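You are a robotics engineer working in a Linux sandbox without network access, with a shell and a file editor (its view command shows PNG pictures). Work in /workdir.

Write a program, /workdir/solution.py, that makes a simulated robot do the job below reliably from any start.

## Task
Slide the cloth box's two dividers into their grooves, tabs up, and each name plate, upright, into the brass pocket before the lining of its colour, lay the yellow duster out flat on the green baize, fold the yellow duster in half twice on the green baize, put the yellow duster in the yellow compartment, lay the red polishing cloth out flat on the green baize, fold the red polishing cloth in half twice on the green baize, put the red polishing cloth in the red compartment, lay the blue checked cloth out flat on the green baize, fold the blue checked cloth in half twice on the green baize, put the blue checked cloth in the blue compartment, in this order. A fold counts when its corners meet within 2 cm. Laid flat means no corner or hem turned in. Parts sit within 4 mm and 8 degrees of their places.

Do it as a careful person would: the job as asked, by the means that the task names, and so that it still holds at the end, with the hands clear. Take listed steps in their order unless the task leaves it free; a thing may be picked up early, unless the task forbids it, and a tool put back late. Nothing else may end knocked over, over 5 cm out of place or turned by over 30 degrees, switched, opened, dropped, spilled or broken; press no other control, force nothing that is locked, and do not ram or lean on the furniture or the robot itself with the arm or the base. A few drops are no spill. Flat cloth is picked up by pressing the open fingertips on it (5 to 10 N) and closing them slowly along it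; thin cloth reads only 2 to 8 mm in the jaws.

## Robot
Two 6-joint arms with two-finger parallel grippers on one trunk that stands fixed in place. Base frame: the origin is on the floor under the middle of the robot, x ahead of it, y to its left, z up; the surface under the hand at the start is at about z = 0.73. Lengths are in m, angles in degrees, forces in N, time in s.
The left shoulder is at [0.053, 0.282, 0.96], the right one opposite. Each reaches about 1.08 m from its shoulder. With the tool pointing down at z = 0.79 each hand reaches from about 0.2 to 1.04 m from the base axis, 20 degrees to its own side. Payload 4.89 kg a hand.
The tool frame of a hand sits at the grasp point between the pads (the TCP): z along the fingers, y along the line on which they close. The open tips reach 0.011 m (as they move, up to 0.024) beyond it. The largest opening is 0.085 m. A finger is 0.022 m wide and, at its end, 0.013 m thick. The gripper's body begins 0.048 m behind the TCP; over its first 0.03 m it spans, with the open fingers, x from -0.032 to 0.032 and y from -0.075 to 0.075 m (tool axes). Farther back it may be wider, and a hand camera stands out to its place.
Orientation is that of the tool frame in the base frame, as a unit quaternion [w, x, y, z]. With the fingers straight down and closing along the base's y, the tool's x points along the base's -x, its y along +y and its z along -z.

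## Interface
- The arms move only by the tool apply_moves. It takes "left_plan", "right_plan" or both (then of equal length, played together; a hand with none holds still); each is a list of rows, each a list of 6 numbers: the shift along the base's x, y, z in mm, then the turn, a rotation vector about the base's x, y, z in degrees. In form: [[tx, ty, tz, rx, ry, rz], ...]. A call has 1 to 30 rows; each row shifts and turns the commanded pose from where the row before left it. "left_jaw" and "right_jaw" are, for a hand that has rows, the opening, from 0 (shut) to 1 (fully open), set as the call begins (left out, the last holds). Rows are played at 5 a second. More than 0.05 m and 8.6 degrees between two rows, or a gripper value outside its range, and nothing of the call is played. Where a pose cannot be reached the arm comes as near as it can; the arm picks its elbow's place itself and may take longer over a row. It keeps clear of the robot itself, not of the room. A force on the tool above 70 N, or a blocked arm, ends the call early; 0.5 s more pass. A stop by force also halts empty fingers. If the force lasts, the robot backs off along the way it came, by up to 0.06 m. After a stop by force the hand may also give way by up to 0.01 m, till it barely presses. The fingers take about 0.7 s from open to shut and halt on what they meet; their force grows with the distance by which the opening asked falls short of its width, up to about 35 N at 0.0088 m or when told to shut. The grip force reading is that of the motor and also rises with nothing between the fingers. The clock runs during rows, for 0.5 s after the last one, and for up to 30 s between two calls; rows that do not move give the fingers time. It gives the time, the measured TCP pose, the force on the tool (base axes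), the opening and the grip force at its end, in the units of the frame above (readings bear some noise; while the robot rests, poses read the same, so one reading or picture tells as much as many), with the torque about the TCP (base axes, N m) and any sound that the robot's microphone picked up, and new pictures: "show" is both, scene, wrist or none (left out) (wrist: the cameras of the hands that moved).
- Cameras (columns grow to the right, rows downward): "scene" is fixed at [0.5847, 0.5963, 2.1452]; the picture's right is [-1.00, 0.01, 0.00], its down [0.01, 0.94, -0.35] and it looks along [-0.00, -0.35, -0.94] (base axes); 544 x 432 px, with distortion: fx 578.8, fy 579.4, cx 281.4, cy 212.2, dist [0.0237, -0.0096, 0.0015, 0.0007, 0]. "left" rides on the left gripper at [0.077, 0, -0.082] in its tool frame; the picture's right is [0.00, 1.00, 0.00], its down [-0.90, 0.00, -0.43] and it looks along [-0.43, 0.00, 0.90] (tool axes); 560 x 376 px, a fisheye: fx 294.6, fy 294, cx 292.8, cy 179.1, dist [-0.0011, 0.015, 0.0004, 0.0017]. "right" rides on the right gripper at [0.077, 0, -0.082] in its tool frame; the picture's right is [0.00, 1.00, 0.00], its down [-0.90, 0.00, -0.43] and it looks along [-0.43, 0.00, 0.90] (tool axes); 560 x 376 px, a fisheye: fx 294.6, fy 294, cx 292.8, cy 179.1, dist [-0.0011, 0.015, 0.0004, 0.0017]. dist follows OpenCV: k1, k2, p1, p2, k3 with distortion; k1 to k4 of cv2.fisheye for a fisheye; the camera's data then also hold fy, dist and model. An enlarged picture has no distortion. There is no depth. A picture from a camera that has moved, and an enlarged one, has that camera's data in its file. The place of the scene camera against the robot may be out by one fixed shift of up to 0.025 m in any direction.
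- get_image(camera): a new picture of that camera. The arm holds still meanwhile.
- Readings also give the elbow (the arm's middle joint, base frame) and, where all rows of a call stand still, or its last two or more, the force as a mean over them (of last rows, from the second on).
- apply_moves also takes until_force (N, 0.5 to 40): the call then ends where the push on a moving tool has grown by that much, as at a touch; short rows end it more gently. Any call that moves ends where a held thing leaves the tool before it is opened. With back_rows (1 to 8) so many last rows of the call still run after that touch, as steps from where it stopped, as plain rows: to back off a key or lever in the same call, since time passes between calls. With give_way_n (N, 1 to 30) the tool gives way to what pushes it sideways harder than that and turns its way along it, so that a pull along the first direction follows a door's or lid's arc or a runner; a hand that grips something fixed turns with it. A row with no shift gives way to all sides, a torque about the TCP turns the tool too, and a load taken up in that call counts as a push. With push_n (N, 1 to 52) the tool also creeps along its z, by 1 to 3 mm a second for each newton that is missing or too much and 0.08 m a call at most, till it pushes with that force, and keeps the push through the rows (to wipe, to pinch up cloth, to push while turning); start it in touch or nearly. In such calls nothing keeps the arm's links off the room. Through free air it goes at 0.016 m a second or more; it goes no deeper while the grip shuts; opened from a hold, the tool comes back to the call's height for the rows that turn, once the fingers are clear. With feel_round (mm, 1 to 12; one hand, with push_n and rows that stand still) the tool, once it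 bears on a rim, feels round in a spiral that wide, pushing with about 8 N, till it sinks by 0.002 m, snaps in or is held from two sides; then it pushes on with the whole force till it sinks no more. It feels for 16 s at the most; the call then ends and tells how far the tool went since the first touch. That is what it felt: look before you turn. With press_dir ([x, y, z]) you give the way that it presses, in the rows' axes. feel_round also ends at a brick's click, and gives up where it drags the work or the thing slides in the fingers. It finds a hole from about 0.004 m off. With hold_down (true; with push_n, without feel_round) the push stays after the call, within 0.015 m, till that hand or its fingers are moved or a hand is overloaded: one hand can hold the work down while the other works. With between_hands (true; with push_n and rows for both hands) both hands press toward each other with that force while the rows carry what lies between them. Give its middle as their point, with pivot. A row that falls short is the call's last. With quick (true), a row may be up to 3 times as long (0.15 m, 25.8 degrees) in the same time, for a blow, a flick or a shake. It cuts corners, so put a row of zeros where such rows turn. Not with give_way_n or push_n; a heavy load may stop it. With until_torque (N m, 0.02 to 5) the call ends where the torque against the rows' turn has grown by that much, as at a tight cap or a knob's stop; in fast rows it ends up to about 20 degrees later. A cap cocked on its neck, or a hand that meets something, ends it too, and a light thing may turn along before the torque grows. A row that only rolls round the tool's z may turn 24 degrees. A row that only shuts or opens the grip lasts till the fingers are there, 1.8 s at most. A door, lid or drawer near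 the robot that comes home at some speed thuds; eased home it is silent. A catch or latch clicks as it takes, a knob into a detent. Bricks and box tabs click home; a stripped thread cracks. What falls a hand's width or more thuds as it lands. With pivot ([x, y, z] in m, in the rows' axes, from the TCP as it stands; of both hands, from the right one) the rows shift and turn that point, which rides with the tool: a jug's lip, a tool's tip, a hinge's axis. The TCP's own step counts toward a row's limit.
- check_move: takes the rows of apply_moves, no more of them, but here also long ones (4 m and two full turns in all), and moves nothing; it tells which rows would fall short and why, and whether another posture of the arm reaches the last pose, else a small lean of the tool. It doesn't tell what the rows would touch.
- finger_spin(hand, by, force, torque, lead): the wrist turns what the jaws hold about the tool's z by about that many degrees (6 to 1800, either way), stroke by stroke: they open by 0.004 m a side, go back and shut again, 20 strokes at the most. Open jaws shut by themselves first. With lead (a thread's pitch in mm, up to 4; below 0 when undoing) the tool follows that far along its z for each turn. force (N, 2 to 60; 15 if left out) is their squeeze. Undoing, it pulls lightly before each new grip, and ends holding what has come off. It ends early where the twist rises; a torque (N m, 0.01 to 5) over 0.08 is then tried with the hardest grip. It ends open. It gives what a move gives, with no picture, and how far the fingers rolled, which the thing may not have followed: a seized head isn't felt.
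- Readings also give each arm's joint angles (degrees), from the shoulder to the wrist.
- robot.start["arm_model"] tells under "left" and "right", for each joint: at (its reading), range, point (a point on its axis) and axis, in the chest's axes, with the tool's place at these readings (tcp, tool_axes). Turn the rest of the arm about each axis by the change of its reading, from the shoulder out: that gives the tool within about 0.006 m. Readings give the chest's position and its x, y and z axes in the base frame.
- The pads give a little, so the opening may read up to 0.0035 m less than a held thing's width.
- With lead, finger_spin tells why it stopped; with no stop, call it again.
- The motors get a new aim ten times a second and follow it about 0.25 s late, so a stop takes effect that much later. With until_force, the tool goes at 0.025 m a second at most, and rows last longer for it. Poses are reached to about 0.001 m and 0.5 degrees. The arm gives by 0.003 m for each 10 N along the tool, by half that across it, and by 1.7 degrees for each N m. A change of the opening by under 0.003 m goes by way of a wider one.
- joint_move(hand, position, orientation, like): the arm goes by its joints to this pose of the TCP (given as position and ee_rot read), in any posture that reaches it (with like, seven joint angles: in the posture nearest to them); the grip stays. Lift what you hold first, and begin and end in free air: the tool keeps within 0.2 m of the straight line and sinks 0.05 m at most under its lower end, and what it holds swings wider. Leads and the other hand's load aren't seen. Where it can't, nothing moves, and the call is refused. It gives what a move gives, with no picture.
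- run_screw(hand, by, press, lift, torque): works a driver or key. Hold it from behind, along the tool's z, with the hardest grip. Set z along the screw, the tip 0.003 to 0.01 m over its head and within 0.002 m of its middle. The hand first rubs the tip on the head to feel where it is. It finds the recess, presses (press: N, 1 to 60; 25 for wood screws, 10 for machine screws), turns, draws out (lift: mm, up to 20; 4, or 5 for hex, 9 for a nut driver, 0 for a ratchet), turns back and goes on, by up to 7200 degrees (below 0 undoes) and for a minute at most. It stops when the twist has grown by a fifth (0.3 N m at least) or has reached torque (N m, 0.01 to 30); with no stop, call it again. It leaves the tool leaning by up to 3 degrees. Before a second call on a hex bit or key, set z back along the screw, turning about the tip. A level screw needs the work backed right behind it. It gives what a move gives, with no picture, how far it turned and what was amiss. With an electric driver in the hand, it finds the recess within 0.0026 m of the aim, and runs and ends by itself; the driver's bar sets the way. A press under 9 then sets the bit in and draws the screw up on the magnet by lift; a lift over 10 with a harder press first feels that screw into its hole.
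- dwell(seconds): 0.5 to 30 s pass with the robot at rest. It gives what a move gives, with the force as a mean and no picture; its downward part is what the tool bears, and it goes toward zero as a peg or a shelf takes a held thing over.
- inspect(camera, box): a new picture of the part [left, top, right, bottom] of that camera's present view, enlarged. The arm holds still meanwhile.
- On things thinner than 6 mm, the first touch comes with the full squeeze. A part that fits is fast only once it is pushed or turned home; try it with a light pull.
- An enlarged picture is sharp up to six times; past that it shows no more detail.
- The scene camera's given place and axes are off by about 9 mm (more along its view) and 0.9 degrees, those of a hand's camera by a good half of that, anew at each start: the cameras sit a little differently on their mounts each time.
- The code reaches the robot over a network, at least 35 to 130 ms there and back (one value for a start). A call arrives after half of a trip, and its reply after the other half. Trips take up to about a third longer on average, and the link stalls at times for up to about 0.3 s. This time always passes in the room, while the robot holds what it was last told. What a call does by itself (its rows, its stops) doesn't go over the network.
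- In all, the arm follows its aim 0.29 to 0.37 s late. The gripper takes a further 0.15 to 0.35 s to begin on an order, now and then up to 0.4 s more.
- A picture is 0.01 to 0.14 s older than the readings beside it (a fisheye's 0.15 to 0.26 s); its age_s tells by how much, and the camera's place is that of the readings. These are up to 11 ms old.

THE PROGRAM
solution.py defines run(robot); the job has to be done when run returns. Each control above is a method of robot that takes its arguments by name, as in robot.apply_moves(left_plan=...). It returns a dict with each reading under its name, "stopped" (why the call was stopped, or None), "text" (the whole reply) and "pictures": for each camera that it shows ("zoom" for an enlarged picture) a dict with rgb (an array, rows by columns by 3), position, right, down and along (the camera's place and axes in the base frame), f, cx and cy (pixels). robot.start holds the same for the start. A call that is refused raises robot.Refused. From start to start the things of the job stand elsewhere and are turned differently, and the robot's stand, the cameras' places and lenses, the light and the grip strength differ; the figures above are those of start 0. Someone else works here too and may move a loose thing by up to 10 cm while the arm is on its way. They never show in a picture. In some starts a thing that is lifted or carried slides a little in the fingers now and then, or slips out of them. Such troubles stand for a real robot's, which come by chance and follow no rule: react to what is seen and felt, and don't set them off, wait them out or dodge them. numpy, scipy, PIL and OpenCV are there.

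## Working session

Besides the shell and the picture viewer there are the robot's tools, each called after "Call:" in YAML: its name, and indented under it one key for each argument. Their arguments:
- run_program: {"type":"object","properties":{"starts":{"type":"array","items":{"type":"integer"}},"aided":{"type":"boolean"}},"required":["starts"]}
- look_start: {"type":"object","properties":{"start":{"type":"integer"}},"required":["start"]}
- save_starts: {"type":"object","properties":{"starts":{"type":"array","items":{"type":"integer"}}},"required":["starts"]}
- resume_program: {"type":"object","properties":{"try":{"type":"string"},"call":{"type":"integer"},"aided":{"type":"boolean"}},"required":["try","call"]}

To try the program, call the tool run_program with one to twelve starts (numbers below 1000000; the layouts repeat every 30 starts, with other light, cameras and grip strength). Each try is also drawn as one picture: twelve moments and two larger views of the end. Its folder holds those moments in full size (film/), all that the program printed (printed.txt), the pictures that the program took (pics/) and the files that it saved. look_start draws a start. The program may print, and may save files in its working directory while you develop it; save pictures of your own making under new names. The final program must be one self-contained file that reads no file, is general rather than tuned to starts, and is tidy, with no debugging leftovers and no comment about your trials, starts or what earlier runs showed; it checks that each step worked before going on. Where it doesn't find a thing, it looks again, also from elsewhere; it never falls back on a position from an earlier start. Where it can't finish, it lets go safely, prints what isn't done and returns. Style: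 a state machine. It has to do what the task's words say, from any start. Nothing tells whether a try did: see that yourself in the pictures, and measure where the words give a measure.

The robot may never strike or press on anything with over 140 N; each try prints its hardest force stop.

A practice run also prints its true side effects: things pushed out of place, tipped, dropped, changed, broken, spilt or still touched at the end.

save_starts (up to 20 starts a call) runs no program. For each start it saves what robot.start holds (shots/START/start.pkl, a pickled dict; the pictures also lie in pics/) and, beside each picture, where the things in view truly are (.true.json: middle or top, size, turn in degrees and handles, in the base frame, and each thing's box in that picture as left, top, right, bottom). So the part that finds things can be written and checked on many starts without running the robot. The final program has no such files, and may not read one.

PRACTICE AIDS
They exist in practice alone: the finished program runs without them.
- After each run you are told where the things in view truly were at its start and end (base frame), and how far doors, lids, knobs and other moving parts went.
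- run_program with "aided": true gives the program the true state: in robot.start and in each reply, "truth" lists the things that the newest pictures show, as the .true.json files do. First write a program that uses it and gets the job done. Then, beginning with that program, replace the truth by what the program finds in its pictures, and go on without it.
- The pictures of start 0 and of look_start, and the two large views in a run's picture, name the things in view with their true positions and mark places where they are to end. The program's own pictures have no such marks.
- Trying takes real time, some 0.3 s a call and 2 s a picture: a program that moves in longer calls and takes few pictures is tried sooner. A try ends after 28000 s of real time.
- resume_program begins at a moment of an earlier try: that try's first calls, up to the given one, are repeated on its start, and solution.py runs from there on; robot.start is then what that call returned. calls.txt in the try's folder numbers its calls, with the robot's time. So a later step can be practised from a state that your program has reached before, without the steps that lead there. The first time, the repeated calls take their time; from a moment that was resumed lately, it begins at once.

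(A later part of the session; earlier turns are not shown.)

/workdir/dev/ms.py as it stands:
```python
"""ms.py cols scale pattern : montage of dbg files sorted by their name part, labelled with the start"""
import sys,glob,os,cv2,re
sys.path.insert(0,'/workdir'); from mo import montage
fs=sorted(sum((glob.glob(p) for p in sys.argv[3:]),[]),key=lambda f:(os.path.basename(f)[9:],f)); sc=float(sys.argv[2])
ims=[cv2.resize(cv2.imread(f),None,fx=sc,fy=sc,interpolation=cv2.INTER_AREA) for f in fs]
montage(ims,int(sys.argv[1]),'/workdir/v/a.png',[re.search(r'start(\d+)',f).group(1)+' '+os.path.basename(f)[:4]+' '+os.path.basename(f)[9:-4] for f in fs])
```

View /workdir/v/a.png

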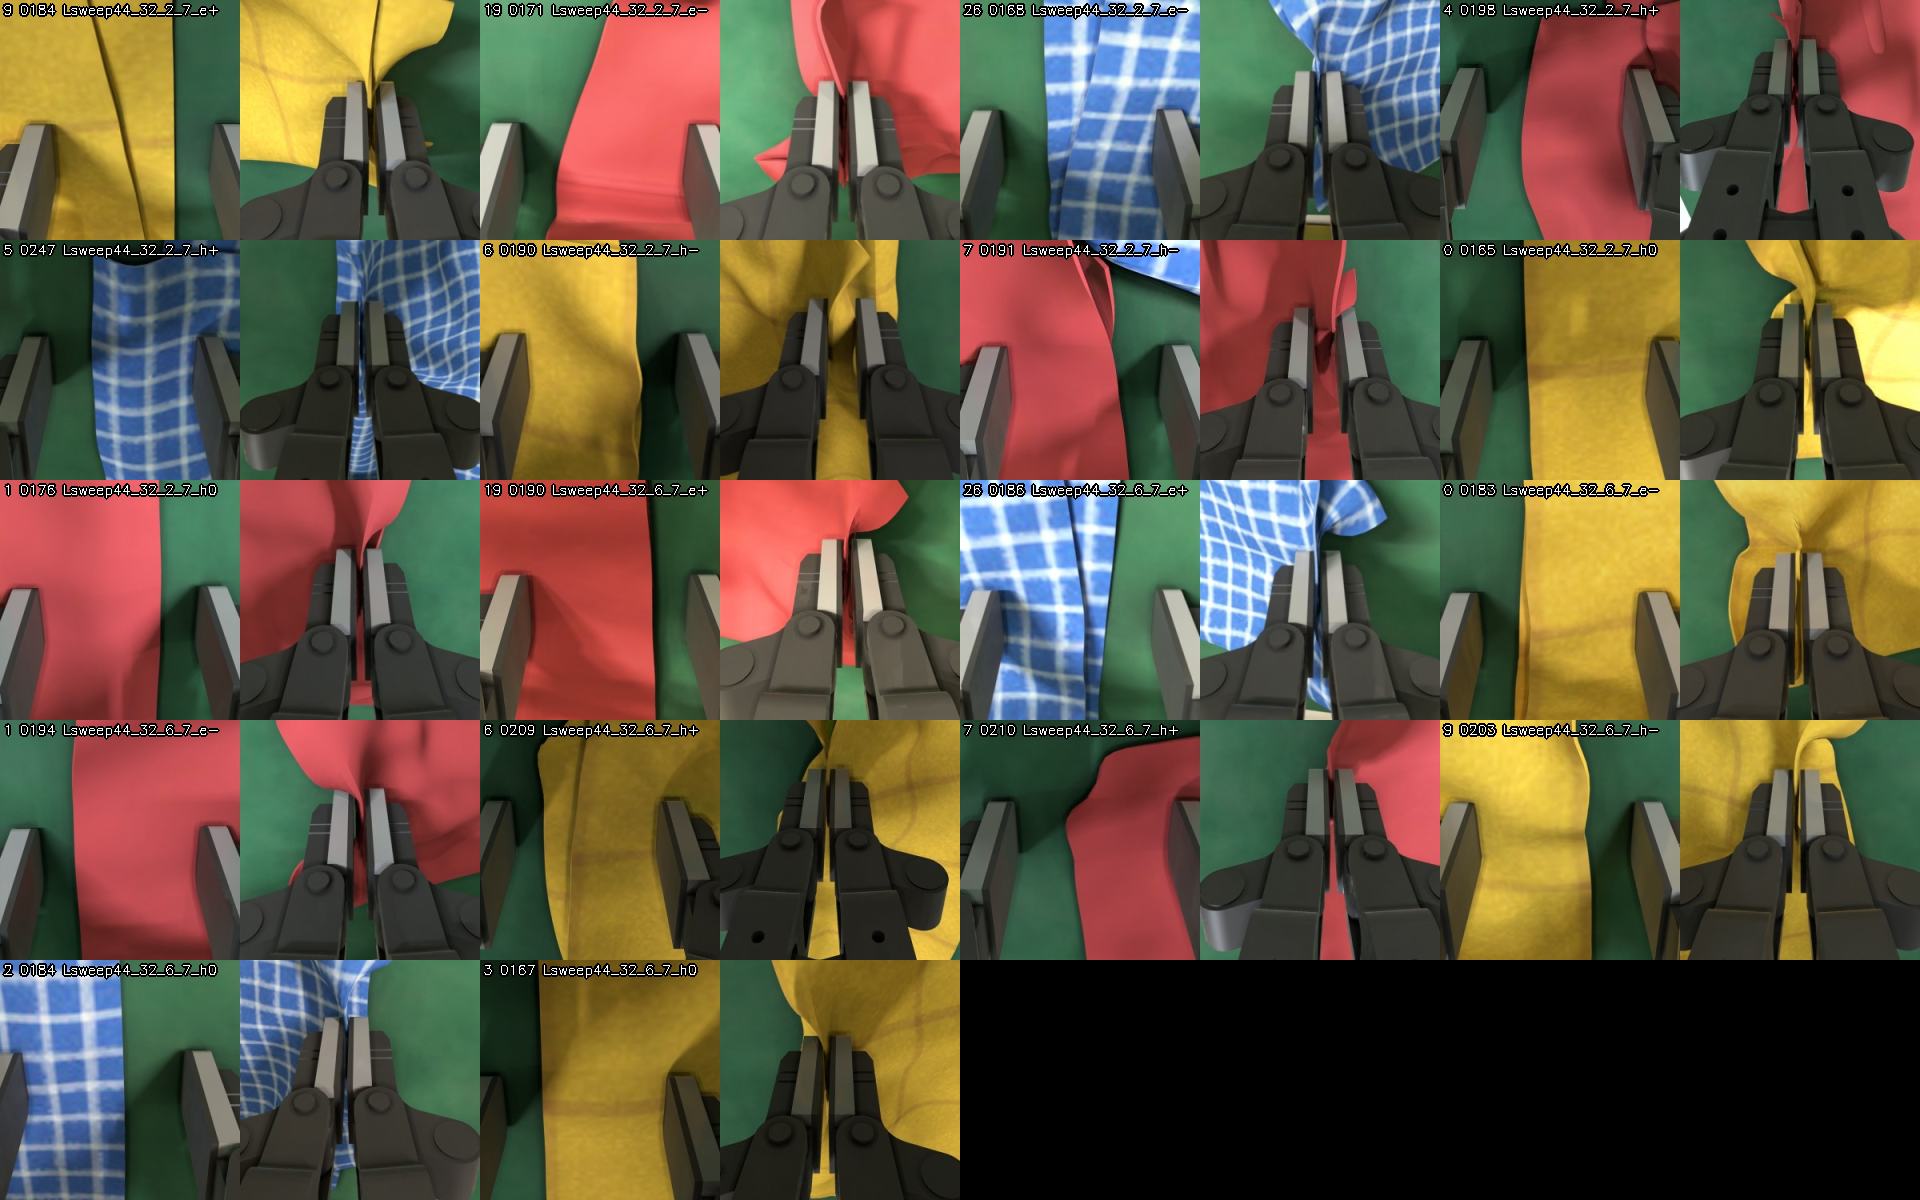

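```bash
cd /workdir; python3 dev/ms.py 4 0.8 'runs/019*/dbg/*Lsym*' ; cp v/a.png v/b.png; python3 dev/ms.py 4 0.8 'runs/019*/dbg/*Lalong*'; grep -h LAYER runs/019*/log.txt | cut -d']' -f2- | sort -k3 | cut -c1-100
```

```text
 LAYER e+ ('along', 0.05, 0.0105, 30, 7) left tw [0.09, 0.02] w 0.0032
 LAYER h- ('along', 0.05, 0.0105, 30, 7) left tw [0.11, -0.05] w 0.0034
 LAYER e+ ('along', 0.05, 0.0105, 30, 7) left tw [0.13, 0.03] w 0.0027
 LAYER h0 ('along', 0.05, 0.0105, 30, 7) right tw [-0.03, -0.01] w 0.003
 LAYER h+ ('along', 0.05, 0.0105, 30, 7) right tw [-0.03, 0.12] w 0.0021
 LAYER e- ('along', 0.05, 0.0105, 30, 7) right tw [0.0, 0.11] w 0.0035
 LAYER h- ('along', 0.05, 0.0105, 30, 7) right tw [0.02, -0.03] w 0.0078
 LAYER h0 ('along', 0.05, 0.0105, 30, 7) right tw [0.02, 0.01] w 0.0021
 LAYER h+ ('along', 0.05, 0.012, 0, 25) left tw [-0.01, -0.03] w 0.0091
 LAYER h- ('along', 0.05, 0.012, 0, 25) left tw [-0.18, -0.02] w 0.0029
 LAYER h0 ('along', 0.05, 0.012, 0, 25) left tw [-0.3, 0.03] w 0.003
 LAYER e+ ('along', 0.05, 0.012, 0, 25) left tw [0.31, -0.0] w 0.002
 LAYER e+ ('along', 0.05, 0.012, 0, 25) left tw [0.4, -0.01] w 0.0092
 LAYER h+ ('along', 0.05, 0.012, 0, 25) right tw [-0.0, 0.16] w 0.0038
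 LAYER e- ('along', 0.05, 0.012, 0, 25) right tw [-0.02, -0.33] w 0.0072
 LAYER e- ('along', 0.05, 0.012, 0, 25) right tw [0.0, -0.24] w 0.0022
 LAYER h- ('along', 0.05, 0.012, 0, 25) right tw [0.01, -0.06] w 0.0023
 LAYER h+ ('sweep', 0.044, 0.032, 2, 7) left tw [-0.08, 0.01] w 0.0027
 LAYER e+ ('sweep', 0.044, 0.032, 2, 7) left tw [0.06, -0.02] w 0.003
 LAYER h0 ('sweep', 0.044, 0.032, 2, 7) left tw [0.08, -0.01] w 0.0027
 LAYER h+ ('sweep', 0.044, 0.032, 2, 7) left tw [0.23, -0.03] w 0.002
 LAYER e- ('sweep', 0.044, 0.032, 2, 7) right tw [-0.0, 0.08] w 0.0027
 LAYER h- ('sweep', 0.044, 0.032, 2, 7) right tw [-0.02, -0.07] w 0.0084
 LAYER e- ('sweep', 0.044, 0.032, 2, 7) right tw [-0.02, 0.01] w 0.0032
 LAYER h0 ('sweep', 0.044, 0.032, 2, 7) right tw [0.01, -0.12] w 0.0022
 LAYER h- ('sweep', 0.044, 0.032, 2, 7) right tw [0.01, -0.13] w 0.0104
 LAYER e+ ('sweep', 0.044, 0.032, 6, 7) left tw [-0.2, 0.01] w 0.0041
 LAYER h+ ('sweep', 0.044, 0.032, 6, 7) left tw [0.28, -0.02] w 0.0023
 LAYER h0 ('sweep', 0.044, 0.032, 6, 7) left tw [0.29, -0.01] w 0.0027
 LAYER h+ ('sweep', 0.044, 0.032, 6, 7) left tw [0.31, -0.0] w 0.0021
 LAYER h- ('sweep', 0.044, 0.032, 6, 7) right tw [-0.01, -0.22] w 0.0026
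 LAYER h0 ('sweep', 0.044, 0.032, 6, 7) right tw [-0.04, -0.32] w 0.0021
 LAYER e- ('sweep', 0.044, 0.032, 6, 7) right tw [0.01, 0.24] w 0.004
 LAYER e+ ('sweep', 0.044, 0.032, 6, 7) right tw [0.02, -0.12] w 0.0028
 LAYER e- ('sweep', 0.044, 0.032, 6, 7) right tw [0.02, 0.2] w 0.0024
 LAYER e+ ('sym', 0.05, 0.04, 6, 7) left tw [-0.2, 0.0] w 0.0002
 LAYER e+ ('sym', 0.05, 0.04, 6, 7) left tw [-0.27, 0.01] w 0.0025
 LAYER h0 ('sym', 0.05, 0.04, 6, 7) left tw [0.2, -0.02] w 0.0021
 LAYER h+ ('sym', 0.05, 0.04, 6, 7) left tw [0.31, 0.02] w 0.002
 LAYER h- ('sym', 0.05, 0.04, 6, 7) right tw [-0.02, -0.11] w 0.0023
 LAYER h0 ('sym', 0.05, 0.04, 6, 7) right tw [-0.02, -0.24] w 0.0026
 LAYER h- ('sym', 0.05, 0.04, 6, 7) right tw [-0.02, -0.26] w 0.0025
 LAYER e- ('sym', 0.05, 0.04, 6, 7) right tw [-0.03, 0.25] w 0.0011
 LAYER h+ ('sym', 0.05, 0.04, 6, 7) right tw [0.03, -0.25] w 0.0019
 LAYER e- ('sym', 0.05, 0.04, 6, 7) right tw [0.03, 0.26] w 0.002
 LAYER e+ ('sym', 0.07, 0.06, 3, 7) left tw [-0.24, 0.01] w 0.0036
 LAYER e+ ('sym', 0.07, 0.06, 3, 7) left tw [-0.38, 0.01] w 0.0032
 LAYER e- ('sym', 0.07, 0.06, 3, 7) left tw [0.18, 0.01] w 0.0045
 LAYER h+ ('sym', 0.07, 0.06, 3, 7) left tw [0.29, 0.0] w 0.0037
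 LAYER h0 ('sym', 0.07, 0.06, 3, 7) left tw [0.33, -0.02] w 0.0074
 LAYER h0 ('sym', 0.07, 0.06, 3, 7) left tw [0.42, -0.01] w 0.0065
 LAYER e- ('sym', 0.07, 0.06, 3, 7) right tw [-0.0, 0.25] w 0.0072
 LAYER h- ('sym', 0.07, 0.06, 3, 7) right tw [0.0, -0.24] w 0.0034
 LAYER h- ('sym', 0.07, 0.06, 3, 7) right tw [0.01, -0.25] w 0.0025
```

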